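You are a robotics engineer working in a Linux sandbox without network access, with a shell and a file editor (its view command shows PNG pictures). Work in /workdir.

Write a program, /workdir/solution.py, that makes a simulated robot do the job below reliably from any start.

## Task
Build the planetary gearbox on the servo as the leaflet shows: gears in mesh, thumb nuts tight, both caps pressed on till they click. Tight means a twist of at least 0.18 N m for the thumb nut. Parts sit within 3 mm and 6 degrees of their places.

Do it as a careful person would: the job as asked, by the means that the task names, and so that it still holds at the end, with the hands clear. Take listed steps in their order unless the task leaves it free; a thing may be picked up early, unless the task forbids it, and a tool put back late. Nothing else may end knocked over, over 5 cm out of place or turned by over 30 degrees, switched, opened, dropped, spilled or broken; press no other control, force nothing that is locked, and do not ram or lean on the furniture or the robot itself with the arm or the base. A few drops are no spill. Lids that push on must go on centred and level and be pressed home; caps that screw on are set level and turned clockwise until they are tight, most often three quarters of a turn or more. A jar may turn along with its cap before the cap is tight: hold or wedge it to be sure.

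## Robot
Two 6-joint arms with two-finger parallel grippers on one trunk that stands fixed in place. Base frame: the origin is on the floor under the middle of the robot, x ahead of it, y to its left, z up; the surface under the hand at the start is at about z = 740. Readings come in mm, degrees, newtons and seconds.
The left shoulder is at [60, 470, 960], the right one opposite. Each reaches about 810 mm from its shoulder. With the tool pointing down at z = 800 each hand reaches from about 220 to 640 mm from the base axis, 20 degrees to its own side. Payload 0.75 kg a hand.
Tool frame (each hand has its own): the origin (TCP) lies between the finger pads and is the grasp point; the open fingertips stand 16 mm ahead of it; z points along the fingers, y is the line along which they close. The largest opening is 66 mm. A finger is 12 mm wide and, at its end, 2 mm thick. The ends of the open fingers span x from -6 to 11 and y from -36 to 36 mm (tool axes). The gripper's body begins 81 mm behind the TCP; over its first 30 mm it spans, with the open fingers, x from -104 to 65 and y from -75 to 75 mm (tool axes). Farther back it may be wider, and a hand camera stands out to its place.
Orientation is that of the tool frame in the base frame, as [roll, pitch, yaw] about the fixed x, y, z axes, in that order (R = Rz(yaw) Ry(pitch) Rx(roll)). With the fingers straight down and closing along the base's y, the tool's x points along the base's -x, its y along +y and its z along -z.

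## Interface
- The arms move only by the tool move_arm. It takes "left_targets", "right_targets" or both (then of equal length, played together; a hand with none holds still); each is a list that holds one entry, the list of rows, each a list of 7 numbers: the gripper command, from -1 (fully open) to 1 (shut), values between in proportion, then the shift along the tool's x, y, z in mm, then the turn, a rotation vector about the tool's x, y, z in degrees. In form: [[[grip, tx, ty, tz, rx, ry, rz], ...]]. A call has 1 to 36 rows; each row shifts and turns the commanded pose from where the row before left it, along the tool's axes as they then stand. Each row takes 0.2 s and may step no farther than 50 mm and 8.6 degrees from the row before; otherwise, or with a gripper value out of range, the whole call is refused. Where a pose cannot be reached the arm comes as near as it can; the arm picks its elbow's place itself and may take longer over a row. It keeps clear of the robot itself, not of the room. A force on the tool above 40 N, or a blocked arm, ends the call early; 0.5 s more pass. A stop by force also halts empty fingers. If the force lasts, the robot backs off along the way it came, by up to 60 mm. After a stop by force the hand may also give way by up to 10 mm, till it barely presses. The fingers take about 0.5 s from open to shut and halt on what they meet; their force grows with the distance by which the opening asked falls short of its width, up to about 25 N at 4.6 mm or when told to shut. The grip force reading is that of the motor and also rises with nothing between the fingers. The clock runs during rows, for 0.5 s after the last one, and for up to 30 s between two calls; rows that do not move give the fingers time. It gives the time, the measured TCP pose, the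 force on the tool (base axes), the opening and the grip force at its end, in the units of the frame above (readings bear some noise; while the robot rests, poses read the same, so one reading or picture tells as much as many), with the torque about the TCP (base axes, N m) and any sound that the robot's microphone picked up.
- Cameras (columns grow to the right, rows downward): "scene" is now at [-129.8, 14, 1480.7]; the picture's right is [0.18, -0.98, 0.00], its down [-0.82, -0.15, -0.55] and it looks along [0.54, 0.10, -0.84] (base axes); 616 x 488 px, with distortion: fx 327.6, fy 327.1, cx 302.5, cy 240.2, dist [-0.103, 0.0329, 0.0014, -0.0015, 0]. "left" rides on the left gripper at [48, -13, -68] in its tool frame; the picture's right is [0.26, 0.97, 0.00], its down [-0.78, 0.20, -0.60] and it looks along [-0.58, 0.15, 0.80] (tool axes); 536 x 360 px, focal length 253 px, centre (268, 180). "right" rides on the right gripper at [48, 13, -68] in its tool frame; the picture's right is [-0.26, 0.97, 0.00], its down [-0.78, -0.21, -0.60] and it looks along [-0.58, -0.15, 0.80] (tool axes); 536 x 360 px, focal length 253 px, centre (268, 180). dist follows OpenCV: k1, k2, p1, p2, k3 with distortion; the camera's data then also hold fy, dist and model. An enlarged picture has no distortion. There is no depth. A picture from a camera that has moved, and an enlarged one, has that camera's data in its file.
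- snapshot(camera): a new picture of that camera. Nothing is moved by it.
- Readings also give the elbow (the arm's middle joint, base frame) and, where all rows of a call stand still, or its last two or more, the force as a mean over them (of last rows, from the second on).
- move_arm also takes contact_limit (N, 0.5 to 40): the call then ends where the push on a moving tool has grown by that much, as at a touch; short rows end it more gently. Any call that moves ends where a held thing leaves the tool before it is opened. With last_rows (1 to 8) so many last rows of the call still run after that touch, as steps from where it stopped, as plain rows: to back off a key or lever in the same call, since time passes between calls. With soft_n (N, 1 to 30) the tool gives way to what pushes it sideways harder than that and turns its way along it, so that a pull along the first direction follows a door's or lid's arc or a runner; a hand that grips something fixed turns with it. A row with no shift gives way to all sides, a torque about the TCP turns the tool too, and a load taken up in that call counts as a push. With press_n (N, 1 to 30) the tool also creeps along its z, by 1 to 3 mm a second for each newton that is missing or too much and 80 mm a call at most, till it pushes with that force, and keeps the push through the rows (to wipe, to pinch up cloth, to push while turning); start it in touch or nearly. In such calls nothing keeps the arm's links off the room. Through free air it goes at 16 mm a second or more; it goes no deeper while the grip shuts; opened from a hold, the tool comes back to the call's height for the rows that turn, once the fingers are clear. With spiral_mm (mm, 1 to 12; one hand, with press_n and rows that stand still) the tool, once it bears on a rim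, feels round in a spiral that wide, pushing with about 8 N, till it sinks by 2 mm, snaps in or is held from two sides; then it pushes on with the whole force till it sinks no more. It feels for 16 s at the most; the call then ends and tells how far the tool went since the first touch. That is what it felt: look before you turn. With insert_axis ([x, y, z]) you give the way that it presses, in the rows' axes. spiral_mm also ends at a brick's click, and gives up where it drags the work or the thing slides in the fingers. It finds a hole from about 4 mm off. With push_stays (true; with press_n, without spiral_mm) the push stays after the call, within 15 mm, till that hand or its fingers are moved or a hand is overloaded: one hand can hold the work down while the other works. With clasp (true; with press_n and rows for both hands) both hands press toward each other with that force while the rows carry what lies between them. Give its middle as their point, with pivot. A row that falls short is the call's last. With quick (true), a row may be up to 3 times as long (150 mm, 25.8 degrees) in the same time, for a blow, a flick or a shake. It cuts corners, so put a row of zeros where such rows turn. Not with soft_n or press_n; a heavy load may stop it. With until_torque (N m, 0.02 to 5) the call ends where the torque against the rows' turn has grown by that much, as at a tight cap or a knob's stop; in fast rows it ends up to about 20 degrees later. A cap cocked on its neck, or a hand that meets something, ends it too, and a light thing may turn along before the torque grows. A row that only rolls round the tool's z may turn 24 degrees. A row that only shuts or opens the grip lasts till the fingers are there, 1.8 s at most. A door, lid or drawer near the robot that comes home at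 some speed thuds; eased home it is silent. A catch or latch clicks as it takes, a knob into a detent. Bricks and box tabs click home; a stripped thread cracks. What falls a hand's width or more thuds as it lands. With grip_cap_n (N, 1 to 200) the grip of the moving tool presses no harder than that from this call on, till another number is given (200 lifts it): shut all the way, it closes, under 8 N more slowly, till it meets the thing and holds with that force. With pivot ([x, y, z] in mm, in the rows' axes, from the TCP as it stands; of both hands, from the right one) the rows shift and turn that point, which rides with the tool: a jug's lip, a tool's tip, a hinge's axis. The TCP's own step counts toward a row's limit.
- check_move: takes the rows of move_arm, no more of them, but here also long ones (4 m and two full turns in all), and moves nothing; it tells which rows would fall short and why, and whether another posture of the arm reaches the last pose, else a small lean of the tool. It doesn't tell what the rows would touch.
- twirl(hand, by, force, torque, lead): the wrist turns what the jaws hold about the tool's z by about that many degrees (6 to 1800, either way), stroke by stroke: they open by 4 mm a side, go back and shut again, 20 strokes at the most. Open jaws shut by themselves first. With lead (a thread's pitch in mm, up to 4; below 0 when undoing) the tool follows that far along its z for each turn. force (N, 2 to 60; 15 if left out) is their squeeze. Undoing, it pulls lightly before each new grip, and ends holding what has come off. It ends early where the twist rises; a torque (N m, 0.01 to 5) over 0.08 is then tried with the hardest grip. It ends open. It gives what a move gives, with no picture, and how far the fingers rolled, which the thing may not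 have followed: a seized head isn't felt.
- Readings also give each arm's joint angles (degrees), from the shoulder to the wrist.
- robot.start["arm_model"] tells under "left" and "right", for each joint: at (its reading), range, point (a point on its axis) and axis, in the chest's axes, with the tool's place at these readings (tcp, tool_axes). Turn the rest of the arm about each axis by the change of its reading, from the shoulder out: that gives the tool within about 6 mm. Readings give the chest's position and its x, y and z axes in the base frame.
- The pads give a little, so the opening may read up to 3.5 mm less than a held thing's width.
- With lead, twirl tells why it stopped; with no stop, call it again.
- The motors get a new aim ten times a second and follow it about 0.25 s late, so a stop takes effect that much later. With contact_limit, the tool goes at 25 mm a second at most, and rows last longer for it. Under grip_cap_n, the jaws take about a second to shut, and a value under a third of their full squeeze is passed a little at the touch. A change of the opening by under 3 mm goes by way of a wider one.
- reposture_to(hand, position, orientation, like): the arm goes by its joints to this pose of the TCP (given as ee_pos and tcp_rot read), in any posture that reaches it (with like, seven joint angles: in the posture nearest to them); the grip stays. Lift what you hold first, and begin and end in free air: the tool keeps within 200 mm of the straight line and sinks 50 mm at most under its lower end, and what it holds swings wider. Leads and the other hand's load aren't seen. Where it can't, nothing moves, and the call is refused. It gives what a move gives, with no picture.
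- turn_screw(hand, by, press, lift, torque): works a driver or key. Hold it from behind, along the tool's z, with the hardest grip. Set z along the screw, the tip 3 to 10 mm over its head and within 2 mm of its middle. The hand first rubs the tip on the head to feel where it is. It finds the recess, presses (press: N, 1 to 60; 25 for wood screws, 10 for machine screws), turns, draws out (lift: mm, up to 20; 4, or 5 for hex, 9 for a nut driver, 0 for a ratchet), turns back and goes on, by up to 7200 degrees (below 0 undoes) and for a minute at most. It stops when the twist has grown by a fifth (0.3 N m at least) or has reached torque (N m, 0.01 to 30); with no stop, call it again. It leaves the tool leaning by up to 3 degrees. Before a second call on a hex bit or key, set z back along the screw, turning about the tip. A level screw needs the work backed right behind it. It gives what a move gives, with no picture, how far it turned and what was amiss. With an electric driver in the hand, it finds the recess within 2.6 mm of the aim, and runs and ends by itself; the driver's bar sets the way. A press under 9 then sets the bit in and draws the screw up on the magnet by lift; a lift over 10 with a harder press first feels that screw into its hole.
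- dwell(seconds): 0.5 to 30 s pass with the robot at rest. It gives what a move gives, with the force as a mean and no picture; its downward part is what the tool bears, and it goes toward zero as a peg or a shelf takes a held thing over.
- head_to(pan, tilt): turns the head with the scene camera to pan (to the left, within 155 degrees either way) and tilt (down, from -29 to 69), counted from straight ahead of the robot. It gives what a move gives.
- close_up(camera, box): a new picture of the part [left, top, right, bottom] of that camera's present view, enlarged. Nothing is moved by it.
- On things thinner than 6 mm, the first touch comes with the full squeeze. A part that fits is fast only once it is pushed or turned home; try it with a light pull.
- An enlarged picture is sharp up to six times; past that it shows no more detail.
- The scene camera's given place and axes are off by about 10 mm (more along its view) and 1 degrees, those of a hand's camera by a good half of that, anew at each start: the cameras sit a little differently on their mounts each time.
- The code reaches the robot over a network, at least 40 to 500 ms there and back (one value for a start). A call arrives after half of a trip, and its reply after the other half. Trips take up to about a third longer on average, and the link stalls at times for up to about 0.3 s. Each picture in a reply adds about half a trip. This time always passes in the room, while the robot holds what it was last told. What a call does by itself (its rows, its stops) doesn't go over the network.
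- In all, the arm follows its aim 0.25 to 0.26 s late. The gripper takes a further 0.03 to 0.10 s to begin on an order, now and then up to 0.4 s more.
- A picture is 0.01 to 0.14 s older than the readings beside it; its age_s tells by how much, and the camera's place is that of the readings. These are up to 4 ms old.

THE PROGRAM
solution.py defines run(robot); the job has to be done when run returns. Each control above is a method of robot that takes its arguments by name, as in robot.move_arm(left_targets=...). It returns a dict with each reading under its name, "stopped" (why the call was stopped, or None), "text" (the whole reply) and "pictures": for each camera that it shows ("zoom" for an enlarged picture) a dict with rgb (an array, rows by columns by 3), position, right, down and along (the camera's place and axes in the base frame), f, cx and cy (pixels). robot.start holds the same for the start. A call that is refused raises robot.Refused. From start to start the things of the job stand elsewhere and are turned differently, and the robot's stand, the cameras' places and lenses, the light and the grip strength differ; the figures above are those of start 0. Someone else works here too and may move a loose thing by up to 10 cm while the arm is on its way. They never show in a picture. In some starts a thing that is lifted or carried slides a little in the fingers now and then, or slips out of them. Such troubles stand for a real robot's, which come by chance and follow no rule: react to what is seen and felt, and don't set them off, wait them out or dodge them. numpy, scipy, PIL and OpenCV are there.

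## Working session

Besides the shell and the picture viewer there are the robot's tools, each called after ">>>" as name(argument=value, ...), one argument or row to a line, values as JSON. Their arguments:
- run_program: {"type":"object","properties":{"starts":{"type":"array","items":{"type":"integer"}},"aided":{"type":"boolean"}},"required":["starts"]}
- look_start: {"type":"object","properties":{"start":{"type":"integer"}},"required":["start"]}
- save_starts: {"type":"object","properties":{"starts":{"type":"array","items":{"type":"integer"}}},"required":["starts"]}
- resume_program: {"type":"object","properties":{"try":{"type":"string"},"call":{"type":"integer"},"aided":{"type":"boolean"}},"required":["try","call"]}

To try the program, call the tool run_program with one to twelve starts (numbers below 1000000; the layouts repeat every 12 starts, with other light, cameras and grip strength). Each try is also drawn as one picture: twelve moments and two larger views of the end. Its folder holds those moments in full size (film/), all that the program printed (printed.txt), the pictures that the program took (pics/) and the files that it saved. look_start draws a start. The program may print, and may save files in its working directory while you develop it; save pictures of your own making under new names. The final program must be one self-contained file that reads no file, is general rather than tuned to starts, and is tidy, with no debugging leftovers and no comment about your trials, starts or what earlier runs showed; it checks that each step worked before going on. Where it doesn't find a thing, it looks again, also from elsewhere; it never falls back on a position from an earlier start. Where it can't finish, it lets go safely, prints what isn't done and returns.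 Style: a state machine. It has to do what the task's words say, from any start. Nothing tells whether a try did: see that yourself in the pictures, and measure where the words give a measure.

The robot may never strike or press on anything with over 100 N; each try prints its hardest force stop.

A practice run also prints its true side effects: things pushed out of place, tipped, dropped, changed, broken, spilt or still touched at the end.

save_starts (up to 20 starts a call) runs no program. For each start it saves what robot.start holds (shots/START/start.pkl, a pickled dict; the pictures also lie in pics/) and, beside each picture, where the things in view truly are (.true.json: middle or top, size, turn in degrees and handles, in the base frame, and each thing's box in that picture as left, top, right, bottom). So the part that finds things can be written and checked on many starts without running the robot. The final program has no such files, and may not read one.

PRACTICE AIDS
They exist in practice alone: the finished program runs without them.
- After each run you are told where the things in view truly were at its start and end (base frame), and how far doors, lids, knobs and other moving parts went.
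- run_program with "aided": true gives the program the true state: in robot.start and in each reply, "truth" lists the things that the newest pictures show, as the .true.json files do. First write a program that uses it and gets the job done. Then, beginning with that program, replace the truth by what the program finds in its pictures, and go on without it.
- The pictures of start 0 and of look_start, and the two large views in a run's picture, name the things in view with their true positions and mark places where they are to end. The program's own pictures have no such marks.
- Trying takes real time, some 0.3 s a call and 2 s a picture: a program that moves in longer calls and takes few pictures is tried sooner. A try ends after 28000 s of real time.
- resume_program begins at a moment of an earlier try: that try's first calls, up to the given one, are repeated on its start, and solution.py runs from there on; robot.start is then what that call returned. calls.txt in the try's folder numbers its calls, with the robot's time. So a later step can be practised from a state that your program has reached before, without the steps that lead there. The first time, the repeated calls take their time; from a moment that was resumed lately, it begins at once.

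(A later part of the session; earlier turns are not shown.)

```bash
cd /workdir/dev; cat src/80_cell.py
```

```text
# ---------------------------------------------------------------- seeing and handling parts

HEAD_PAN, HEAD_TILT = 10, 50
PARKS = {"left": np.array([330.0, 480.0, 1000.0]), "right": np.array([330.0, -400.0, 1000.0])}
TILES = [(x, y) for x in (350, 620) for y in (380, 100, -180)]


class Load:
    """A part in a hand, with its pose in the tool's frame."""

    def __init__(self, kind, pose, width):
        self.kind, self.pose, self.width = kind, pose, width


class Cell:
    """The robot, what it knows of the scene, and the steps that move loose parts about."""

    def __init__(self, robot):
        self.robot = robot
        self.arms = self.left, self.right = Arm(robot, "left"), Arm(robot, "right")
        self.scene = Camera(robot, "scene", robot.start["pictures"]["scene"])
        self.eye = self.servo = self.bench = self.lost = None
        self.mounted, self.parts, self.ghosts, self.failures, self.reserved = [], [], [], [], []

    def missing(self, kind):
        """How many parts of a kind are not yet on the servo."""
        return kind.count - sum(other is kind for other, _ in self.mounted)

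    def likeliest(self, kind):
        """The surest sightings of a kind, no more than there can be loose parts of it."""
        return sorted((part for part in self.parts if part.kind is kind), key=lambda part: -part.score)[:self.missing(kind)]

    def nearer_arm(self, point):
        return min(self.arms, key=lambda arm: arm.distance(point))

    def reach(self, part):
        return self.nearer_arm(part.middle).distance(part.middle)

    def clutter(self, without=None):
        return [post for part in self.parts if part is not without for post in bulk(part)]

    def space(self, without=None):
        return Space(self.bench, servo_bulk(self.servo) + self.clutter(without))

    def space_round(self, part):
        """What a hand must keep clear of to take a part."""
        servo = servo_pieces(self.servo, self.mounted) if part.aboard else servo_bulk(self.servo)
        return Space(self.bench, servo + self.clutter(part), self.failures)

    # getting to know the scene

    def calibrate(self):
        """Finds the servo, then the errors of cameras and joints from pictures of it and of the fingers."""
        fingers = {}
        for arm in self.arms:
            arm.synchronise()
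            sights = []
            for width in (26, OPEN_WIDTH):
                arm.jaws(width)
                view = arm.camera.look(arm.mount, (0, 0, -6), 14 + 0.3 * width)
                sights.insert(0, (view, Fingers(arm.width)))
            fingers[arm] = fit_fingers(sights, arm.mount)
            log("fingers", fingers[arm].score)  #D
            arm.move(arm.stance(PARKS[arm.side]))
        self.robot.head_to(pan=HEAD_PAN, tilt=HEAD_TILT)
        self.eye = camera_pose(self.robot.snapshot(camera="scene")["pictures"]["scene"])
        shape = servo_shape()
        view, close, fit = self.find_servo(TABLE_HEIGHT + BOARD_THICKNESS, 20)
        servo = self.eye @ fit.pose
        self.scene.grey = view.grey = plate_colour(close, servo)
        calibration = Calibration(self.arms, self.eye, frame(servo[:3, 3], rot("z", bearing(servo[:3, 0]))), fit)
        for arm in self.arms:
            calibration.add_fingers(arm, fingers[arm])
        calibration.solve()
        for arm in self.arms:
            greys = []
            for pose in viewpoints(arm, calibration.servo[:3, 3] + (0, 0, 55), 7 if arm is self.left else 5):
                arm.move(pose)
                near = arm.look(calibration.servo[:3, 3] + (0, 0, 55), 125)
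                seen = [inv(near.eye) @ calibration.servo @ frame(axes=rot("z", yaw)) for yaw in (-4, 0, 4)]
                fit = fit_servo(near, [near.eye @ scaled(pose, factor) for pose in seen for factor in (0.95, 1, 1.05)],
                                shape, doubt([30, 30, 30, 5, 5, 5]), 45)
                log("view", fit.score, fit.share)  #D
                if fit.score > 0.36:
                    calibration.add_servo(arm, arm.joints, fit)
                    greys.append(plate_colour(near, near.eye @ fit.pose))
            arm.camera.grey = np.median(greys, axis=0)
            arm.move(arm.stance(PARKS[arm.side]))
        misses = calibration.solve()
        log("calibration", misses.round(1), calibration.values[12:], calibration.servo[:3, 3])  #D
        self.eye = view.eye = calibration.eye
        self.servo = calibration.servo
        self.bench = Bench(view, self.servo)

    def find_servo(self, height, slack):
        """Searches the bench for the servo with the scene camera. Returns a wide view, a close one and the fit in that."""
        shape = servo_shape(self.mounted)
        view = self.scene.look(self.eye, (480, 100, height), 400)
        seeds = [frame((x, y, height), rot("z", yaw)) for x in (400, 520, 640) for y in range(-120, 361, 120) for yaw in range(0, 120, 20)]
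        servo = self.eye @ fit_servo(view, seeds, shape, doubt([40, 40, 0.4 * slack, 1, 1, 15]), 80).pose
        close = self.scene.look(self.eye, servo[:3, 3] + (0, 0, 45), 120)
        fit = fit_servo(close, [servo @ frame(axes=rot("z", yaw)) for yaw in range(-60, 60, 6)], shape,
                        doubt([40, 40, slack, 0.1 * slack, 0.1 * slack, 10]), 15)
        log("find servo", fit.score, fit.share, (self.eye @ fit.pose)[:3, 3], bearing((self.eye @ fit.pose)[:3, 0]))  #D
        if fit.score < 0.3:
            raise Trouble("the servo is not to be seen")
        return view, close, fit

    def track_servo(self):
        """Notes where the servo stands, if it has been moved."""
        view = self.scene.look(self.eye, self.servo[:3, 3] + (0, 0, 45), 120)
        self.servo[2, 3] = self.bench.top
        fit = fit_servo(view, [self.servo], servo_shape(self.mounted), doubt([5, 5, 2, 0.5, 0.5, 3]), 5)
        log("track servo", fit.score, fit.share, gap(self.servo, self.eye @ fit.pose))  #D
        if fit.score < 0.45 or norm(gap(self.servo, self.eye @ fit.pose)[:2]) > 5:
            servo = self.eye @ self.find_servo(self.bench.top, 2)[2].pose
            yaw = bearing(self.servo[:3, 0]) + wrap(bearing(servo[:3, 0]) - bearing(self.servo[:3, 0]), 120)
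            self.servo = frame((*servo[:2, 3], self.bench.top), rot("z", yaw))

    def park(self, arm):
        if norm(arm.tool[:3, 3] - PARKS[arm.side]) > 40:
            self.travel(arm, arm.stance(PARKS[arm.side]))

    def servo_hull(self):
        top = max([PLATE_TOP] + [z + kind.height for kind, (_, _, z) in self.mounted])
        return place(self.servo, drum((67, 0), (SERVO_RADIUS, 38), (SERVO_RADIUS, top)))

    def mask_servo(self, view):
        view.blank(place(inv(view.eye), self.servo_hull()), 2)

    def survey(self):
        """Looks over the whole bench for loose parts; those that the servo hides are kept in mind."""
        for arm in self.arms:
            self.park(arm)
        self.track_servo()
        self.bench.track(self.scene.look(self.eye, (480, 100, self.bench.top), 400), 8, 50)
        found = []
        for x, y in TILES:
            view = self.scene.look(self.eye, (x, y, self.bench.top), 170)
            self.mask_servo(view)
            found += [part for kind in KINDS if self.missing(kind) for part in spot_parts(view, kind, self.bench)]
        found = sift(self.discount(found), self.eye[:3, 3], 0.2)
        shade = cv2.convexHull(view.pixels(self.servo_hull()).astype(np.float32))
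        for old in self.parts:
            again = [part for part in found if part.kind is old.kind and part.apart(old.middle) < 18]
            hidden_by_servo = cv2.pointPolygonTest(shade, view.pixels(old.middle[None])[0].tolist(), True) > -8
            if old.inspected if again else hidden_by_servo:
                found = [part for part in found if part not in again] + [old]
        self.parts = found
        self.parts = [part for part in found if part.score > 0.45 or part in self.likeliest(part.kind) and self.reach(part) < 730]
        log("survey", *["%s%s %.2f;" % (p.kind.name[:7], p.middle.round(), p.score) for p in self.parts])  #D

    def discount(self, parts):
        """Lowers the score of parts that a closer look has failed to find before."""
        for part in parts:
            part.score *= 0.6 ** sum(ghost.kind is part.kind and ghost.apart(part.middle) < 12 for ghost in self.ghosts)
        return parts

    def mask_mounted(self, view, kind):
        for point in [point for other, point in self.mounted if other is kind]:
            for piece in kind.pieces:
                view.blank(place(inv(view.eye) @ self.servo @ frame(point), piece), 1)

    def hunt(self, kind):
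        """Looks from two sides for a part that has fallen on the servo."""
        arm, found = self.left, []
        levels = np.arange(PLATE_TOP, self.servo_hull()[:, 2].max() - self.servo[2, 3] + 10, 16) + min(kind.radius, kind.height) / 2
        middles = place(self.servo, [(*polar(radius, angle), level) for level in levels
                                     for radius, angle in [(0, 0)] + [(48, angle) for angle in range(0, 360, 60)]])
        for roll in (-75, 75):
            self.travel(arm, arm.within_reach(arm.stance(place(self.servo, (0, 0, 185)), 0, roll) @ frame((25, 0, 0))))
            self.see_servo(arm, (0, 0, 60), 5)
            view = arm.look(place(self.servo, (0, 0, 60)), 85)
            self.mask_mounted(view, kind)
            found.append(fit_fallen(view, kind, middles, 30))
            shot("hunt", view, [(kind.shape, inv(view.eye) @ found[-1].pose)], kind=kind.name, servo=self.servo, mounted=[(k.name, p) for k, p in self.mounted], truth=truth())  #D
            log("hunt", found[-1].score, found[-1].evidence, found[-1].middle, lean(found[-1].pose), truth(kind.name))  #D
        best = max(self.discount(found), key=lambda part: part.score)
        best.aboard = best.apart(self.servo[:3, 3]) < SERVO_RADIUS + 5 and best.middle[2] > self.servo[2, 3] + PLATE_TOP
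        if best.aboard and best.score > (0.42 if norm(found[0].middle - found[1].middle) < 9 else 0.62):
            self.parts = [part for part in self.parts if not part.aboard] + [best]

    def sweep(self, kind):
        """Looks for a part from elsewhere, with the hands' cameras. Tells whether one was found."""
        behind = self.servo[:3, 3] + (110, 0, 0)
        for point in [behind] + [np.array([x, y, self.bench.top]) for x in (230, 340, 500, 660) for y in (420, 220, 20, -180)]:
            arm, near = self.nearer_arm(point), point[0] < 250
            short = -40 if near else max(90, arm.distance(point) - 560)
            self.travel(arm, arm.stance(point + np.r_[polar(-short, bearing(point - arm.shoulder)), 190], -25 if near else 10))
            view = arm.look()
            self.mask_servo(view)
            known = [part for part in self.parts if part.kind is not kind]
            found = [part for part in sift(known + self.discount(spot_parts(view, kind, self.bench, True)), view.eye[:3, 3], 0.35) if part.kind is kind]
            shot("sweep", view, [(kind.shape, inv(view.eye) @ part.pose) for part in found])  #D
            if found:
                self.parts += found
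                return True
        return False

    # moving about

    def outline(self, arm):
        """The points of a hand and its load, in the tool's frame."""
        points = hand_points(arm.width)
        return np.vstack([points, place(arm.held.pose, arm.held.kind.hull)]) if arm.held else points

    def travel(self, arm, goal, space=None):
        other = self.right if arm is self.left else self.left
        if norm(goal[:3, 3] - PARKS[arm.side]) > 1:
            self.park(other)
        arm.synchronise()
        stops = way(arm, arm.tool, goal, space or self.space(), self.outline(arm))
        if stops is None:
            raise Trouble("there is no clear way for the hand")
        arm.move(*stops, step=30 if arm.held else 45)

    def withdraw(self, arm):
        """Lifts a hand clear of things, and notes whether its load is still there."""
        if arm.held and abs(arm.width - arm.held.width) > 6:
            arm.held, self.lost = None, arm.held.kind
        if not arm.held and arm.width < OPEN_WIDTH - 10:
            arm.jaws(arm.width + 8)
        arm.relax()
        low = place(arm.tool, self.outline(arm))[:, 2].min()
        top = self.bench.top + (112 if norm(arm.tool[:2, 3] - self.servo[:2, 3]) < 100 else 45)
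        if low < top:
            arm.move(arm.within_reach(raised(arm.tool, top - low)), step=8)

    def inspect(self, arm, part):
        """Looks at a part from close by and notes its pose. Tells whether it is there."""
        kind = part.kind
        view = arm.look(part.middle, kind.radius + 28)
        known = part.pose if part.inspected or part.aboard else None
        if part.aboard:
            self.mask_mounted(view, kind)
            seen = fit_fallen(view, kind, [part.middle], 12, known)
        else:
            self.mask_servo(view)
            seen = fit_part(view, kind, view.pixels(part.middle[None])[0], self.bench, 20, True, known)
        if kind is SLEEVE and lean(seen.pose) > 60 and seen.pose[:3, 2] @ part.pose[:3, 2] < 0:
            seen.pose = seen.overturned
        shot("part", view, [(kind.shape, inv(view.eye) @ seen.pose)], kind=kind.name, prior=part.pose, known=known, truth=truth(kind.name))  #D
        log("inspect", kind.name, seen.score, "moved", seen.middle - part.middle, "lean", lean(seen.pose), "z", seen.pose[2, 3] - self.bench.top, *[t for t in truth(kind.name) if seen.apart(np.array(t[1])) < 25])  #D
        if seen.score > 0.38:
            part.pose = seen.pose if lean(seen.pose) > 3 else levelled(seen.pose)
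            part.score, part.inspected = seen.score, True
        return seen.score > 0.38

    def pick(self, grasp):
        """Takes a part and lifts it."""
        arm, part = grasp.arm, grasp.part
        part.pose = grasp.part_pose
        arm.grip = 1 - 2 * grasp.opening / OPEN_WIDTH
        self.travel(arm, grasp.backed(HOVER), self.space_round(part) if part.aboard else None)
        if not self.inspect(arm, part):
            self.parts.remove(part)
            self.ghosts.append(part)
            raise Trouble(f"the {part.kind.name} is not where it was seen")
        planned, grasp = grasp, Grasp(arm, part, grasp.yaw, grasp.tilt)
        change = gap(planned.pose, grasp.pose)
        crowded = planned.cost + 20 < grasp.assess(self.space_round(part)) < np.inf
        if norm(change[:3]) > 6 or norm(change[3:]) > 6 or crowded or not arm.reaches(grasp.pose, -2) or grasp.waist != planned.waist:
            raise Rethink(f"the {part.kind.name} lies otherwise than it seemed")
        self.failures.append(grasp.pose)
        self.close_on(grasp)
        self.failures.pop()
        self.parts.remove(part)
        arm.move(arm.within_reach(grasp.backed(HOVER)), step=12)
        if part.aboard:
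            self.withdraw(arm)

    def close_on(self, grasp):
        """Goes down over a part and grips it."""
        arm, part = grasp.arm, grasp.part
        depth = place(part.pose, part.kind.hull)[:, 2].max() - place(grasp.pose, FINGERTIP)[2]
        above = arm.within_reach(grasp.backed(depth + 7))
        arm.move(above)
        arm.settle(above, 2, 3)
        arm.move(grasp.pose, step=5, ease=2)
        arm.settle(grasp.pose, 2.5 if part.aboard else 1.0 if part.kind is NUT else 1.4, 3.0 if part.aboard else 1.0)
        arm.jaws(0)
        log("gripped", arm.width, arm.reply[arm.side + "_grasp_force"], gap(grasp.pose, arm.tool))  #D
        if not -6 < arm.width - grasp.waist < 2:
            arm.jaws(grasp.opening)
            part.inspected = False
            raise Trouble(f"the fingers missed the {part.kind.name}")
        pose = inv(arm.tool) @ part.pose
        pose[1, 3] = (inv(grasp.pose) @ part.pose)[1, 3]
        arm.held = Load(part.kind, pose, arm.width)

    def see_load(self, arm):
        """Measures how the held part sits in the fingers."""
        load = arm.held
        kind = load.kind
        view = arm.look(place(arm.tool @ load.pose, (0, 0, kind.height / 2)), kind.radius + 14)
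        grip = frame(place(inv(load.pose), (0, 0, 12)), load.pose[:3, :3].T)
        prior = inv(arm.mount) @ load.pose
        if kind is RING:
            spread, slides = doubt([1.5, 0.5, 0.7, 0.7, 2, 2], grip), [0]
        else:
            spread, slides = doubt([2, 0.5, 2, 1, 3, 3], grip), [-3, 0, 3]
        fit = search(view, kind.shape, [prior @ frame((0, 0, slide)) for slide in slides], spread, 6)[0]
        if fit.score < 0.62:
            slips = [grip @ nudge([0, 0, slide, 0, swing, 0]) @ inv(grip) for slide in range(-3, 13, 3) for swing in range(-40, 41, 8)]
            fit = max(fit, search(view, kind.shape, [prior @ slip for slip in slips], spread, 10, 6)[0], key=lambda fit: fit.evidence)
        shot("load", view, [(kind.shape, fit.pose)], kind=kind.name, prior=prior, mount=arm.mount, width=arm.width)  #D
        log("load", fit.score, fit.share, "shift", carry_over(inv(grip)) @ gap(prior, fit.pose), "pose", (arm.mount @ fit.pose)[:3, 2:].T.ravel())  #D
        if fit.score < 0.4:
            raise Trouble(f"the {kind.name} does not show in the fingers")
        load.pose = arm.mount @ fit.pose

    def see_servo(self, arm, point, slack=3.0):
        """Measures the servo's pose as this hand's camera sees it near a point of it."""
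        view = arm.look(place(self.servo, np.multiply(point, [0.5, 0.5, 0]) + [0, 0, 60]), 70)
        for piece in arm.held.kind.pieces if arm.held else ():
            view.blank(place(inv(arm.mount) @ arm.held.pose, piece))
        self.servo[2, 3] = self.bench.top
        shape, spread = servo_shape(self.mounted), doubt([slack, slack, 1, 0.4, 0.4, slack / 2], frame(point))
        fit = fit_servo(view, [self.servo], shape, spread, 2 * slack)
        if fit.score < 0.5:
            turned = [self.servo @ frame(axes=rot("z", yaw)) for yaw in range(-24, 25, 4)]
            fit = max(fit, fit_servo(view, turned, shape, 4 * spread, 25), key=lambda fit: fit.evidence)
        turned = [view.eye @ fit.pose @ frame(axes=rot("z", yaw)) for yaw in range(-30, 31, 2)]
        fit = max(fit, fit_servo(view, turned, shape, spread, 3), key=lambda found: found.evidence + 12 * (found is fit))
        shot("servo", view, [(shape, fit.pose)], prior=self.servo, mounted=[(k.name, p) for k, p in self.mounted])  #D
        log("servo", fit.score, fit.share, "shift", carry_over(frame(-np.array(point))) @ gap(self.servo, view.eye @ fit.pose))  #D
        if fit.score < 0.32:
            raise Trouble("the servo is not where it was")
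        self.servo = levelled(view.eye @ fit.pose @ frame(point)) @ frame(-np.array(point))

    def spots(self, part):
        """Level places in the left arm's reach where a part could stand, and the room that other parts leave there."""
        radius = part.kind.radius + 6 * (lean(part.pose) > OVERTURNED)
        grid = np.array([(x, y, 0.0) for x in range(230, 640, 12) for y in range(-120, 461, 12)])
        grid[:, 2], inland = self.bench.level(grid), self.bench.inland(grid)
        reach = norm(grid[:, :2] - self.left.shoulder[:2], axis=1)
        keep = ((inland > radius + 8) | (inland < -radius - 10)) & (self.bench.clear(grid) > 18 + radius / 2)
        keep &= (reach > 260) & (reach < 562)
        for centre, width in [(self.servo[:3, 3], SERVO_RADIUS + 22)] + self.reserved:
            keep &= norm(grid[:, :2] - centre[:2], axis=1) > width + max(radius, 14) + 4
        grid = grid[keep]
        rooms = [norm(grid[:, :2] - other.middle[:2], axis=1) - other.kind.radius - radius for other in self.parts if other is not part]
        return grid, np.array(rooms + [np.full(len(grid), 99.0)])

    def landing(self, arm, part, grip, start):
        """The cost and the tool's pose for standing a part, held at the pose `grip`, in a free place; or None."""
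        space, (spots, rooms) = self.space(part), self.spots(part)
        spots, room = spots[rooms.min(axis=0) > 10], rooms.min(axis=0)[rooms.min(axis=0) > 10]
        costs = 0.02 * norm(spots - start[:3, 3], axis=1) + 0.25 * np.maximum(36 - room, 0)
        points, roll, foot = hand_points(part.kind.waist + 12), arm.solve(start)[5], footing(part.kind, grip)
        laid, chosen, found = release(part.kind, grip) >= 90, [], []
        for k in np.argsort(costs):
            if len(chosen) < 24 and arm.distance(spots[k]) < 720 and all(norm(spots[k] - spot) > 30 for spot in chosen):
                poses = [frame(spots[k], rot("z", yaw)) @ inv(foot) for yaw in range(0, 360, 15)]
                poses = [(max(awkwardness(arm, pose), awkwardness(arm, backed(pose, HOVER))), pose) for pose in poses]
                poses = [(cost + costs[k] + space.crowding(pose, points) + 0.01 * abs(arm.solve(pose)[5] - roll)
                          + (0.6 * righting(self.left, Part(part.kind, pose @ grip), space) if laid else 0), pose)
                         for cost, pose in poses if cost < np.inf]
                found += poses
                chosen += [spots[k]] * bool(poses)
        points = np.vstack([points, place(grip, part.kind.hull)])
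        for cost, pose in sorted(found, key=lambda option: option[0])[:30]:
            if cost < WORST_GRASP and way(arm, raised(start, 40 * part.aboard), backed(pose, 24), space, points):
                return cost, pose
        return None

    def plan_ferry(self, part):
        """The best grasp, of either arm, with which a part can be stood in a free place."""
        space, best = self.space_round(part), None
        options = [grasp for arm in self.arms for grasp in grasps(arm, part, space)]
        tried = []
        for grasp in sorted(options, key=lambda grasp: grasp.cost):
            if best and grasp.cost + 6 > best[0] or tried.count((grasp.arm, grasp.tilt)) > 1:
                continue
            tried.append((grasp.arm, grasp.tilt))
            landing = self.landing(grasp.arm, part, grasp.grip, grasp.backed(HOVER))
            if landing and (not best or grasp.cost + landing[0] < best[0]):
                best = grasp.cost + landing[0], grasp
        return best

    def squatters(self, arm, part):
        """The loose parts that must go for an arm to have a place to stand a part in. That place is reserved."""
        spots, rooms = self.spots(part)
        far = norm(spots[:, :2] - arm.shoulder[:2], axis=1) > 640
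        best = np.argmin((rooms < 20).sum(axis=0) + 9 * far + 0.002 * norm(spots - part.middle, axis=1))
        self.reserved.append((spots[best], part.kind.radius + 20))
        return [other for other, room in zip((other for other in self.parts if other is not part), rooms) if room[best] < 20]

    def hindrances(self, part):
        """The loose parts that keep a part from being moved, and whether the servo does."""
        for arm in self.arms:
            others = grasps(arm, part, self.space_round(part)) and self.squatters(arm, part)
            if others:
                return others, False
        spaces = [(other, Space(self.bench, bulk(other))) for other in self.parts if other is not part]
        servo, options = Space(self.bench, [] if part.aboard else servo_bulk(self.servo)), []
        for grasp in [grasp for arm in self.arms for grasp in grasps(arm, part, Space(self.bench, []))[:80]]:
            points = grasp.sweep()
            others, barred = [other for other, space in spaces if space.gap_to_things(points) < 5], servo.gap_to_things(points) < 5
            if others or barred:
                options.append((grasp.cost + 12 * len(others) + 30 * barred, others, barred))
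        return min(options, key=lambda option: option[0])[1:] if options else ([], False)

    def put_down(self, arm):
        """Stands the held part in a free place."""
        load = arm.held
        part = Part(load.kind, arm.tool @ load.pose)
        landing = self.landing(arm, part, load.pose, arm.tool)
        if not landing:
            raise Trouble(f"there is no place for the {load.kind.name}")
        spot = landing[1] @ footing(load.kind, load.pose)
        log("landing", landing[0], spot[:3, 3], arm.solve(landing[1]))  #D
        self.travel(arm, backed(landing[1], 24))
        self.see_load(arm)
        foot = footing(load.kind, load.pose)
        goal = frame(spot[:3, 3], levelled(arm.tool @ foot)[:3, :3]) @ inv(foot)
        if norm(gap(landing[1], goal)[3:]) > 8:
            raise Rethink(f"the {load.kind.name} has shifted in the fingers")
        arm.move(raised(goal, 6))
        arm.settle(raised(goal, 6), 3, 2, 2)
        arm.move(raised(goal, -2), step=2)
        log("put down", gap(goal, arm.tool), arm.force)  #D
        part.pose = raised(arm.tool, spot[2, 3] - (arm.tool @ foot)[2, 3]) @ load.pose
        if release(load.kind, load.pose) < 90:
            part.pose = frame(spot[:3, 3], rot("z", bearing(part.pose[:3, 0])))
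        arm.jaws(load.width + 13)
        arm.held = None
        self.parts.append(part)
        arm.move(arm.within_reach(backed(arm.tool, HOVER)), step=15)
```

```bash
cd /workdir/dev; cat src/85_fit.py src/90_job.py
```

```text
# ---------------------------------------------------------------- working on the servo

class Seat:
    """Where a part belongs in the servo's frame, and the height of its foot at which it meets what it goes on."""

    def __init__(self, kind, radius, angle, height, entry):
        self.kind, self.radius, self.angle, self.height, self.entry = kind, radius, angle, height, entry

    def point(self, height=None):
        return np.r_[polar(self.radius, self.angle), self.height if height is None else height]


NUT_PITCH, THREAD_START, ROLL_RANGE = 1.0, 84.5, 160.0
TIGHT, IDLE_TWIST = 0.18, 0.03    # N m: what a nut must bear, and what the wrist reads when it turns freely
PINS, STUDS = (0, 120, 240), (60, 180, 300)
SEATS = ([Seat(RING, 0, 0, PLATE_TOP, CARRIER_TOP)]
         + [Seat(BUSH, PIN_CIRCLE, angle, CARRIER_TOP, PIN_TOP) for angle in PINS]
         + [Seat(PLANET, PIN_CIRCLE, angle, 49.5, PIN_TOP) for angle in PINS]
         + [Seat(SUN, 0, 0, 49.3, SHAFT_TOP), Seat(MAGNET, 0, 0, 80.5, SHAFT_TOP)]
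         + [Seat(SLEEVE, STUD_CIRCLE, angle, PLATE_TOP, STUD_TOP) for angle in STUDS]
         + [Seat(COVER, 0, 0, 74.0, STUD_TOP)]
         + [Seat(NUT, STUD_CIRCLE, angle, 78.5, STUD_TOP) for angle in STUDS]
         + [Seat(ENCODER, 0, 0, 85.5, 95.4)])


class Fitter(Cell):
    """The steps that move the servo and put parts on it."""

    def stud_reach(self, centre):
        """How far the left arm must reach for the farthest stud, with the servo at a place."""
        return max(self.left.distance(centre + self.servo[:3, :3] @ np.r_[polar(STUD_CIRCLE, angle), 0]) for angle in STUDS)

    def lane(self, goal):
        """The discs (centre, radius) that must be free of parts for the servo to slide to a goal and be worked on."""
        return [(point, SERVO_RADIUS - 4) for point in np.linspace(self.servo[:3, 3], goal, 5)[1:]] + [(goal, SERVO_RADIUS + 18)]

    def in_the_way(self, discs):
        return [part for kind in KINDS for part in self.likeliest(kind)
                if any(part.apart(centre) < radius + max(kind.radius, 14) for centre, radius in discs)]

    def clearance(self, part, places):
        """How far the hand can stay from the servo's axis when it takes a part, for some places of the servo."""
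        space = Space(self.bench, self.clutter(part))
        options = [grasp for arm in self.arms for grasp in grasps(arm, part, space)]
        sweeps = [grasp.sweep() for grasp in options if grasp.cost < 15 + min(option.cost for option in options)]
        lows = [points[points[:, 2] < self.bench.top + 98, :2] for points in sweeps]
        return np.max([cdist(places[:, :2], low).min(axis=1) for low in lows] or [np.full(len(places), np.inf)], axis=0)

    def far_parts(self):
        """The parts that only a leaning hand reaches, and which the servo may therefore stand in the way of."""
        return [part for kind in KINDS for part in self.likeliest(kind) if self.reach(part) > 560]

    def working_place(self, cramped=None):
        """A place on the board where the left hand reaches all studs from straight above, and the servo bars no part."""
        foot = self.servo[:3, 3]
        goals = [foot + np.r_[polar(length, angle), 0] for length in range(12, 200, 5) for angle in range(0, 360, 5)]
        goals = np.array([goal for goal in goals if self.bench.inland(goal) > 58 and 470 < self.stud_reach(goal) < 574])
        if not len(goals):
            raise Trouble("the servo has no place within reach")
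        costs = norm(goals - foot, axis=1)
        costs += [sum(15 + part.kind.radius for part in self.in_the_way(self.lane(goal))) for goal in goals]
        if cramped:
            costs += 300 * (((goals - foot) @ (cramped.middle - foot) > 0) & (cramped.apart(foot) < 130))
        unseen = [Part(SLEEVE, frame(foot + np.r_[polar(108, bearing(foot - self.eye[:3, 3]) + angle), 0])) for angle in (-20, 15)]
        for part in self.far_parts() + [cramped] * 2 * bool(cramped) + unseen * (not self.shifts and not self.mounted):
            costs += 5 * np.clip(100 - self.clearance(part, goals), 0, 40)
        return goals[np.argmin(costs)]

    def brace_board(self, arm):
        """Presses the board down with the shut fingers, so that it stays where it is."""
        space, points = self.space(), hand_points(0)
        spots = place(self.bench.board, [(x, y, 12) for x in range(-320, 321, 20) for y in range(-320, 321, 20)])
        poses = [arm.stance(spot, tilt) for spot in spots[self.bench.inland(spots) > 20] for tilt in (0, 15)]
        pose = min((pose for pose in poses if arm.reaches(raised(pose, HOVER), 6)),
                   key=lambda pose: 0.05 * arm.distance(pose[:3, 3]) - min(space.gap_to_things(place(pose, points)), 30))
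        arm.grip = 1
        self.travel(arm, raised(pose, 20))
        arm.move(raised(pose, -5), step=4)
        log("brace", pose[:3, 3], arm.tool[:3, 3], arm.force)  #D

    def shift_servo(self, goal, turn=0.0, with_board=False):
        """Slides the servo to a new place, and turns it, by the stoutest post in its middle: over the board, or with it."""
        height, waist = (98, COVER.waist) if not self.missing(COVER) else (87, SUN.waist) if not self.missing(SUN) else (82, 8)
        lift = 0 if with_board or waist == SUN.waist else 4
        arm, helper = self.left, self.right
        arm.grip = 1 - 2 * (waist + 16) / OPEN_WIDTH
        tilt = 15 if max(arm.distance(goal), arm.distance(self.servo[:3, 3])) > 555 else 0
        self.travel(arm, backed(arm.stance(place(self.servo, (0, 0, height)), tilt), 50))
        self.see_servo(arm, (0, 0, height))
        if not with_board:
            self.brace_board(helper)
        grip = arm.stance(place(self.servo, (0, 0, height)), tilt)
        arm.move(backed(grip, 32))
        arm.settle(backed(grip, 32), 2, 2, 2)
        arm.move(grip, step=8)
        arm.jaws(0)
        start, run = arm.tool, np.r_[goal[:2] - self.servo[:2, 3], 0]
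        aim = moved = np.zeros(3)
        while norm(run - moved) > 6 and norm(aim - moved) < 36:
            more = (run - moved) * (1 + 4 / norm(run - moved))
            more *= min(1, 14 / norm(more)) if aim.any() else 1
            path = [arm.solve(frame(start[:3, 3] + aim + more * share + (0, 0, lift), rot("z", turn * max(share, aim.any())) @ start[:3, :3]))
                    for share in np.linspace(0, 1, int(norm(more) / 4) + 2)[1:]]
            free = arm.follow(path, still=2)
            aim, moved = aim + more, (arm.tool[:3, 3] - start[:3, 3]) * (1, 1, 0)
            log("drag", run, aim, moved, arm.force)  #D
            if not free:
                break
        log("shifted", run, moved, arm.force, truth("servo"), truth("ring"))  #D
        arm.relax()
        self.servo = frame(moved) @ self.servo @ frame(axes=rot("z", turn))
        arm.jaws(waist + 16)
        arm.move(backed(arm.tool, 50), step=15)
        if not with_board:
            helper.move(raised(helper.tool, 40), step=15)
        self.see_servo(arm, (0, 0, height), 8)

    def tool_at(self, arm, seat, yaw, height):
        """The tool's pose that holds the part's foot at a height over its seat, with the camera on the side `yaw`."""
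        load = arm.held
        spin = yaw - bearing(inv(load.pose)[:3, 0])
        spin = 120 * round(spin / 120) if load.kind is COVER else spin
        return self.servo @ frame(seat.point(height), rot("z", spin)) @ inv(load.pose)

    def best_yaw(self, arm, seat):
        """The side on which the camera sees the seat well and the fingers pass between the posts."""
        def cost(yaw):
            pose = self.tool_at(arm, seat, yaw, seat.entry + 12)
            if seat.kind is RING:
                fault = abs(abs(wrap(bearing((inv(self.servo) @ pose)[:3, 3]), 120)) - 37)
            elif seat.kind is NUT:
                fault = 0.05 * abs(wrap(yaw - seat.angle)) + 0.2 * max(0, 80 - arm.solve(pose)[5])
            else:
                fault = 0.2 * abs(wrap(yaw - seat.angle - 180 * (seat.kind is not SLEEVE)) if seat.radius else wrap(yaw, 60))
            return fault + awkwardness(arm, pose)
        return min(range(-180, 180, 5), key=cost)

    def foot(self, arm):
        """Where the held part's foot is, in the servo's frame."""
        return (inv(self.servo) @ arm.tool @ arm.held.pose)[:3, 3]

    def line_up(self, arm, seat):
        """Brings the held part just over its post. Returns the side of the camera."""
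        yaw = self.best_yaw(arm, seat)
        clear = max(seat.entry, SHAFT_TOP if seat.kind is RING else 0)
        self.travel(arm, self.tool_at(arm, seat, yaw, clear + (30 if seat.kind is NUT else 16)))
        self.see_load(arm)
        self.see_servo(arm, seat.point(seat.entry))
        for height in sorted({clear + 4, seat.entry + 4}, reverse=True):
            over = self.tool_at(arm, seat, yaw, height)
            arm.move(over, step=5, ease=2)
            arm.settle(over, 0.8 if height == seat.entry + 4 else 2, 1.8)
        return yaw

    def lower(self, arm, seat, yaw, height, stir=0.0, twist=0.0):
        """Lowers the held part toward a height, then stirs it by so many mm and twists it by so many degrees."""
        start = self.foot(arm)[2]
        poses = [self.tool_at(arm, seat, yaw, z) for z in np.linspace(start, height, int(abs(start - height) / 2) + 2)[1:]]
        for angle in range(30, 721, 30) if stir else ():
            swell = min(angle, 720 - angle, 180) / 180
            poses.append(frame((*polar(stir * swell, angle), 0))
                         @ self.tool_at(arm, seat, yaw + twist * np.sin(np.radians(angle / 2)), height))
        if not arm.follow([arm.solve(pose) for pose in poses], still=2):
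            raise Trouble(f"the {seat.kind.name} met something hard")
        log("lower", seat.kind.name, height, stir, "foot", self.foot(arm) - seat.point(0), "lean", lean(arm.tool @ arm.held.pose), arm.force, arm.width)  #D

    def work_down(self, arm, seat, yaw):
        """Lowers the held part by light pushes, and wiggles it where it sticks, till it is down or will go no farther."""
        stuck = 0
        for _ in range(24):
            before = self.foot(arm)[2]
            if before < seat.height + (1.7 if stuck else 0.5) or arm.clicked or stuck > 3:
                return
            aim = max(before - (6 if stuck else 9), seat.height - 3.5)
            self.lower(arm, seat, yaw, aim, 1.2 * stuck, 8 * stuck * (seat.kind in (PLANET, SUN)))
            stuck = stuck + 1 if self.foot(arm)[2] > aim + 2.5 and (not stuck or self.foot(arm)[2] > before - 2) else 0

    def let_go(self, arm, width):
        arm.jaws(width + 8)
        arm.held = None
        arm.move(arm.within_reach(raised(arm.tool, 40)), step=10)

    def retake(self, arm, seat, height):
        """Grips a part that has stayed at a height on its post, with the hand turned as it is."""
        part = Part(seat.kind, self.servo @ frame(seat.point(height)))
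        grasp = Grasp(arm, part, bearing((arm.tool[:3, :3] @ FINGERS_DOWN)[:, 0]), 0)
        arm.jaws(grasp.opening)
        self.close_on(grasp)

    def press_cap(self, arm, seat, height):
        """Pushes a cap home with the shut fingertips, ever harder till it clicks."""
        touch = arm.stance(place(self.servo, seat.point(height + seat.kind.height)) + FINGERTIP) @ frame((-3, 0, 0))
        arm.grip = 1
        self.travel(arm, raised(touch, 22))
        arm.move(raised(touch, 4), step=6)
        arm.settle(raised(touch, 4), 1.2, 2)
        arm.move(raised(touch, -2), step=2)
        for newtons in range(8, 33, 6):
            if not arm.press(newtons) or arm.clicked:
                break
            log("press", newtons, arm.force, gap(touch, arm.tool))  #D
        arm.relax()
        arm.move(arm.within_reach(raised(touch, 34)), step=10)

    def regrip_nut(self, arm, seat, height, roll):
        """Lets go of the nut on its stud, rolls the hand back to a joint angle and grips it anew, centred by a look."""
        arm.relax()
        arm.jaws(NUT.waist + 10)
        arm.held = None
        arm.roll(arm.joints[5] - roll)
        prior = self.servo @ frame(seat.point(height))
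        view = arm.look(place(prior, (0, 0, 7)), 35)
        fit = search(view, NUT.shape, [inv(view.eye) @ prior], doubt([4, 4, 0.6, 0.3, 0.3, 1]), 6)[0]
        shot("nut", view, [(NUT.shape, fit.pose)])  #D
        nut = (view.eye @ fit.pose)[:3, 3]
        log("nut", height, fit.score, nut - prior[:3, 3], truth("servo"), [t for t in truth("nut") if norm(np.subtract(t[1], nut)) < 25])  #D
        if fit.score < 0.4:
            raise Trouble("the thumb nut does not show on its stud")
        self.servo = frame((nut - prior[:3, 3]) * (1, 1, 0)) @ self.servo
        level = rot("z", bearing((arm.tool[:3, :3] @ FINGERS_DOWN)[:, 0])) @ FINGERS_DOWN
        arm.settle(frame(nut + FINGERTIP + (0, 0, 4), level) @ frame((-0.4, 0, 0)), 1.0, 1.3, 4)
        arm.jaws(0)
        if abs(arm.width - NUT.waist) > 5:
            raise Trouble("the fingers missed the thumb nut")

    def stroke(self, arm, seat, height):
        """Turns the gripped nut as far as the wrist goes. Returns its new height and whether it ran freely."""
        start = arm.joints[5]
        free = arm.roll(start + ROLL_RANGE, 24 if height > seat.height + 1.4 else 10, until_torque=0.12)
        log("stroke", free, start - arm.joints[5], arm.twist, arm.force, arm.width, self.foot(arm) if arm.held else "")  #D
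        return max(height - NUT_PITCH * (start - arm.joints[5]) / 360, seat.height), free

    def start_nut(self, arm, seat, yaw, stir):
        """Presses the held nut on its stud and turns it. Returns its height, or None if a light pull lifts it off again."""
        self.lower(arm, seat, yaw, seat.entry - 3, stir)
        arm.press(4)
        log("pressed", self.foot(arm) - seat.point(0), arm.force)  #D
        height, _ = self.stroke(arm, seat, THREAD_START)
        arm.relax()
        start = arm.tool
        arm.follow([arm.solve(raised(start, rise)) for rise in (2, 4, 6, 7)], still=2, stride=9)
        log("pulled", arm.tool[:3, 3] - start[:3, 3], arm.force)  #D
        return height if arm.tool[2, 3] - start[2, 3] < 4.8 else None

    def run_down(self, arm, seat, height):
        """Turns the nut down its stud, stroke by stroke. Tells whether it met its seat."""
        for _ in range(10):
            self.regrip_nut(arm, seat, height, ROLL_RANGE)
            height, free = self.stroke(arm, seat, height)
            if not free and height < seat.height + 1.5:
                return True
        return False

    def tighten(self, arm, seat):
        """Twists the seated nut with the hardest grip till the fingers slip. Returns the twist that it bore."""
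        twists = []
        for roll in (20, 100, -60, 60):
            self.regrip_nut(arm, seat, seat.height, roll)
            readings = []
            for _ in range(3):
                if arm.roll(11, 3) and abs(arm.width - NUT.waist) < 5:
                    readings.append(-arm.twist - IDLE_TWIST)
                else:
                    break
            twists.append(np.median(readings or [0]))
            log("tighten", np.array(readings), arm.force, arm.width)  #D
            if len(twists) > 1 and max(twists) > TIGHT:
                break
        arm.relax()
        return max(twists)

    def see_seated(self, arm, seat):
        """How far over its seat the part shows on its post, or None where it does not show there."""
        self.see_servo(arm, seat.point())
        kind = seat.kind
        view = arm.look(place(self.servo, seat.point(seat.height + kind.height / 2)), kind.radius + 20)
        solids = [(x - seat.point()[0], y - seat.point()[1], radius, bottom, top)
                  for x, y, radius, bottom, top in servo_shape(self.mounted).solids]
        fits = []
        for height in [seat.height] if kind is RING else np.arange(seat.height - 1.5, seat.entry + 2, 1.5):
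            shape = Shape(kind.bodies, [(x, y, r, low - height, high - height) for x, y, r, low, high in solids], kind.shape.spacing)
            prior = inv(view.eye) @ self.servo @ frame(seat.point(height))
            fits.append(search(view, shape, [prior], doubt([6, 6, 2, 3, 3, 1]), 10)[0] if kind is RING else
                        refine([(view, shape)], prior, prior, doubt([0.4, 0.4, 1.5, 0.7, 0.7, 0.5]), (3, 2, 1.5, 1)))
        fit = max(fits, key=lambda fit: fit.evidence)
        offset = (inv(self.servo) @ view.eye @ fit.pose)[:3, 3] - seat.point()
        shot("seated", view, [(shape, fit.pose)], kind=kind.name, servo=self.servo)  #D
        log("seated", kind.name, fit.score, fit.evidence, likeness(view, kind, fit.pose), offset, lean(view.eye @ fit.pose))  #D
        return offset[2] if fit.score > 0.43 and norm(offset[:2]) < 2.2 and lean(view.eye @ fit.pose) < 2.8 else None
# ---------------------------------------------------------------- the job

class Job(Fitter):
    """The state machine. Each state is a method `on_<name>` that returns the name of the next one."""

    def __init__(self, robot):
        super().__init__(robot)
        self.todo = list(SEATS)
        self.faults = []
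        self.home = self.goal = self.cramped = self.grasp = self.after_pick = self.yaw = self.height = None
        self.rounds = self.setbacks = self.retries = self.shifts = self.tows = self.twist = 0
        self.brought = False

    def run(self, state="calibrate"):
        while state != "end":
            checkpoint(self, state)  #D
            try:
                state = getattr(self, "on_" + state)()
            except Rethink as news:
                log("rethink", news)  #D
                state = "end" if state == "give_up" else "decide"
            except Exception as trouble:
                log("TROUBLE", trouble if isinstance(trouble, Trouble) else _tb.format_exc())  #D
                self.setbacks += 1
                state = "end" if state == "give_up" else "recover" if self.setbacks < 9 else "give_up"
                if state != "recover":
                    self.faults.append(str(trouble))
        for fault in self.faults + [f"a {seat.kind.name} is not fitted" for seat in self.todo]:
            print("Not done:", fault)

    @property
    def seat(self):
        return self.todo[0]

    def on_calibrate(self):
        self.calibrate()
        self.home = self.servo.copy()
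        return "survey"

    def on_survey(self):
        self.survey()
        return "decide"

    def on_decide(self):
        if not self.todo:
            return "finish"
        kind = self.seat.kind
        self.rounds += 1
        if self.rounds > 40:
            self.faults.append(f"the {kind.name} cannot be taken in a useful way")
            return "give_up"
        self.goal = self.servo_goal()
        self.reserved = [] if self.goal is None else self.lane(self.goal)
        for arm in self.arms:
            if arm.held:
                ready = arm is self.left and arm.held.kind is kind and arm.held.pose[2, 2] < -0.96
                return "line_up" if ready and self.goal is None and self.setbacks % 3 != 2 else "land"
        parts = [part for part in self.parts if part.aboard] or self.likeliest(kind)
        direct = [grasp for part in parts if part.kind is kind
                  for grasp in grasps(self.left, part, self.space_round(part), [0])[:1] if grasp.cost < 25]
        if self.goal is not None and (direct or self.cramped or kind is not ENCODER):
            blockers = [part for part in self.in_the_way(self.reserved) if part is not self.cramped]
            return self.ferry(blockers) if blockers else "shift"
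        if direct:
            self.grasp, self.after_pick = min(direct, key=lambda grasp: grasp.cost - 10 * grasp.part.score), "line_up"
            return "pick"
        return self.ferry(parts) if parts else "search"

    def servo_goal(self):
        """Where the servo has to be slid before the next seat is filled, or None. For the last one it goes back home."""
        foot = self.servo[:3, 3]
        if self.cramped:
            return self.working_place(self.cramped)
        if self.seat.kind is ENCODER:
            home = self.home[:3, 3]
            goal = home + np.r_[polar(max(0, self.left.distance(home) - 570), bearing(self.left.shoulder - home)), 0]
            astray = norm((goal - foot)[:2]) > 15 and self.shifts < 3
            return goal if astray or self.left.distance(foot) > 586 else None
        early = not self.mounted and self.shifts < 2
        if self.stud_reach(foot) > 586 or early and any(self.clearance(part, foot[None])[0] < 82 for part in self.far_parts()):
            return self.working_place() if self.goal is None else self.goal
        return None

    def ferry(self, parts, needed=True):
        """Sets out to move the first of some parts that can be moved, else to clear the way to one of them.

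        A part that is not needed itself, and cannot be moved or may be no part at all, is left out of the plans.
        """
        for part in parts:
            plan = self.plan_ferry(part)
            if plan:
                self.grasp, self.after_pick = plan[1], "land"
                return "pick"
        for part in [part for part in parts if needed or part.score > 0.45]:
            others, barred = self.hindrances(part)
            log("hindrances", part.kind.name, part.middle, [other.kind.name for other in others], barred)  #D
            if barred and not self.cramped:
                self.cramped = part
                return "decide"
            if others and needed:
                return self.ferry(others, False)
            if self.reach(part) > 700 and self.bench.inland(part.middle) > 0 and self.tows < 2 and part.score > 0.45:
                self.goal = self.servo[:3, 3] + np.r_[polar(16, bearing(self.nearer_arm(part.middle).shoulder - part.middle)), 0]
                return "tow"
        if not needed:
            self.parts.remove(min(parts, key=lambda part: part.score))
            return "decide"
        self.ghosts.append(parts[0])
        raise Trouble(f"the {parts[0].kind.name} cannot be brought within reach")

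    def on_search(self):
        """Looks for a part that has been lost or is not yet found: over the bench, on the servo, then from close by."""
        kind, self.lost = self.lost or self.seat.kind, None
        self.survey()
        if sum(part.score > 0.45 for part in self.likeliest(kind)) < self.missing(kind):
            self.hunt(kind)
        if not self.likeliest(self.seat.kind) and not self.sweep(self.seat.kind):
            raise Trouble(f"no {self.seat.kind.name} is to be seen")
        return "decide"

    def on_shift(self):
        goal, self.goal, self.cramped = self.goal, None, None
        self.shifts += 1
        askew = wrap(bearing(self.home[:3, 0]) - bearing(self.servo[:3, 0]), 120)
        self.shift_servo(goal, 0 if self.missing(COVER) else np.clip(askew, -30, 30))
        self.parts = [part for part in self.parts if not part.aboard]
        return "survey"

    def on_tow(self):
        """Draws the board a little nearer, with all that is on it, for a part that is beyond both hands."""
        goal, self.goal = self.goal, None
        self.tows += 1
        self.shift_servo(goal, with_board=True)
        self.parts = []
        return "survey"

    def on_pick(self):
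        log("grasp", self.grasp.arm.side, self.grasp.part.kind.name, self.grasp.part.middle, self.grasp.yaw, self.grasp.tilt, self.grasp.cost, self.after_pick)  #D
        self.pick(self.grasp)
        return self.after_pick

    def on_land(self):
        self.put_down(self.left if self.left.held else self.right)
        return "decide"

    def on_line_up(self):
        self.left.clicked, self.brought, self.twist = False, True, 0
        self.yaw = self.line_up(self.left, self.seat)
        return "start_nut" if self.seat.kind is NUT else "lower"

    def on_lower(self):
        arm, seat = self.left, self.seat
        self.work_down(arm, seat, self.yaw)
        if self.foot(arm)[2] > max(seat.entry - 4, seat.height + 2.5):
            raise Trouble(f"the {seat.kind.name} does not go on")
        self.let_go(arm, seat.kind.waist)
        return "check"

    def on_start_nut(self):
        self.height = self.start_nut(self.left, self.seat, self.yaw, 1.5 * bool(self.setbacks))
        if self.height is None:
            raise Trouble("the thumb nut does not catch its thread")
        return "screw"

    def on_screw(self):
        arm, seat = self.left, self.seat
        self.twist = self.tighten(arm, seat) if self.run_down(arm, seat, self.height) else 0
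        self.let_go(arm, NUT.waist)
        return "check"

    def on_check(self):
        arm, seat = self.left, self.seat
        rise = self.see_seated(arm, seat)
        log(truth("servo"), truth(seat.kind.name))  #D
        if rise is None and self.twist >= TIGHT:
            rise = 0.0
        if rise is None:
            self.brought, self.lost = False, seat.kind
            raise Trouble(f"the {seat.kind.name} is not on its post")
        self.height = seat.height + rise
        capped = seat.kind in (MAGNET, ENCODER)
        if rise > 2 and not (capped and arm.clicked) or capped and not arm.clicked or seat.kind is NUT and self.twist < TIGHT:
            self.retries += 1
            if self.retries < 4:
                return "press" if capped and rise < 7 else "retake"
            self.faults.append(f"a {seat.kind.name} may not be home")
        self.mounted.append((seat.kind, seat.point()))
        self.todo.pop(0)
        self.rounds = self.setbacks = self.retries = self.shifts = 0
        self.brought, self.lost = False, None
        return "decide"

    def on_retake(self):
        self.retake(self.left, self.seat, self.height)
        return "screw" if self.seat.kind is NUT else "lower"

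    def on_press(self):
        self.press_cap(self.left, self.seat, self.height)
        return "check"

    def on_recover(self):
        """Gets both hands clear, keeping hold of a part that is still in the fingers."""
        if self.bench is None:
            return "calibrate"
        self.cramped = self.goal = None
        for arm in self.arms:
            self.withdraw(arm)
        self.brought &= not self.left.held and norm(self.left.tool[:2, 3] - self.servo[:2, 3]) < 130
        return "revisit" if self.brought else "search" if self.lost else "survey"

    def on_revisit(self):
        """Goes back over the seat to see whether the part that has left the hand is on it."""
        arm, seat = self.left, self.seat
        self.park(arm)
        self.track_servo()
        arm.grip = 1 - 2 * min(seat.kind.waist + 14, OPEN_WIDTH) / OPEN_WIDTH
        self.travel(arm, arm.within_reach(arm.stance(place(self.servo, seat.point(max(seat.entry, 80) + 48)))))
        return "check"

    def on_finish(self):
        for arm in self.arms:
            self.park(arm)
        return "end"

    def on_give_up(self):
        for arm in self.arms if self.bench else ():
            self.withdraw(arm)
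            if arm.held:
                self.put_down(arm)
            self.park(arm)
        return "end"


def run(robot):
    Job(robot).run()
```

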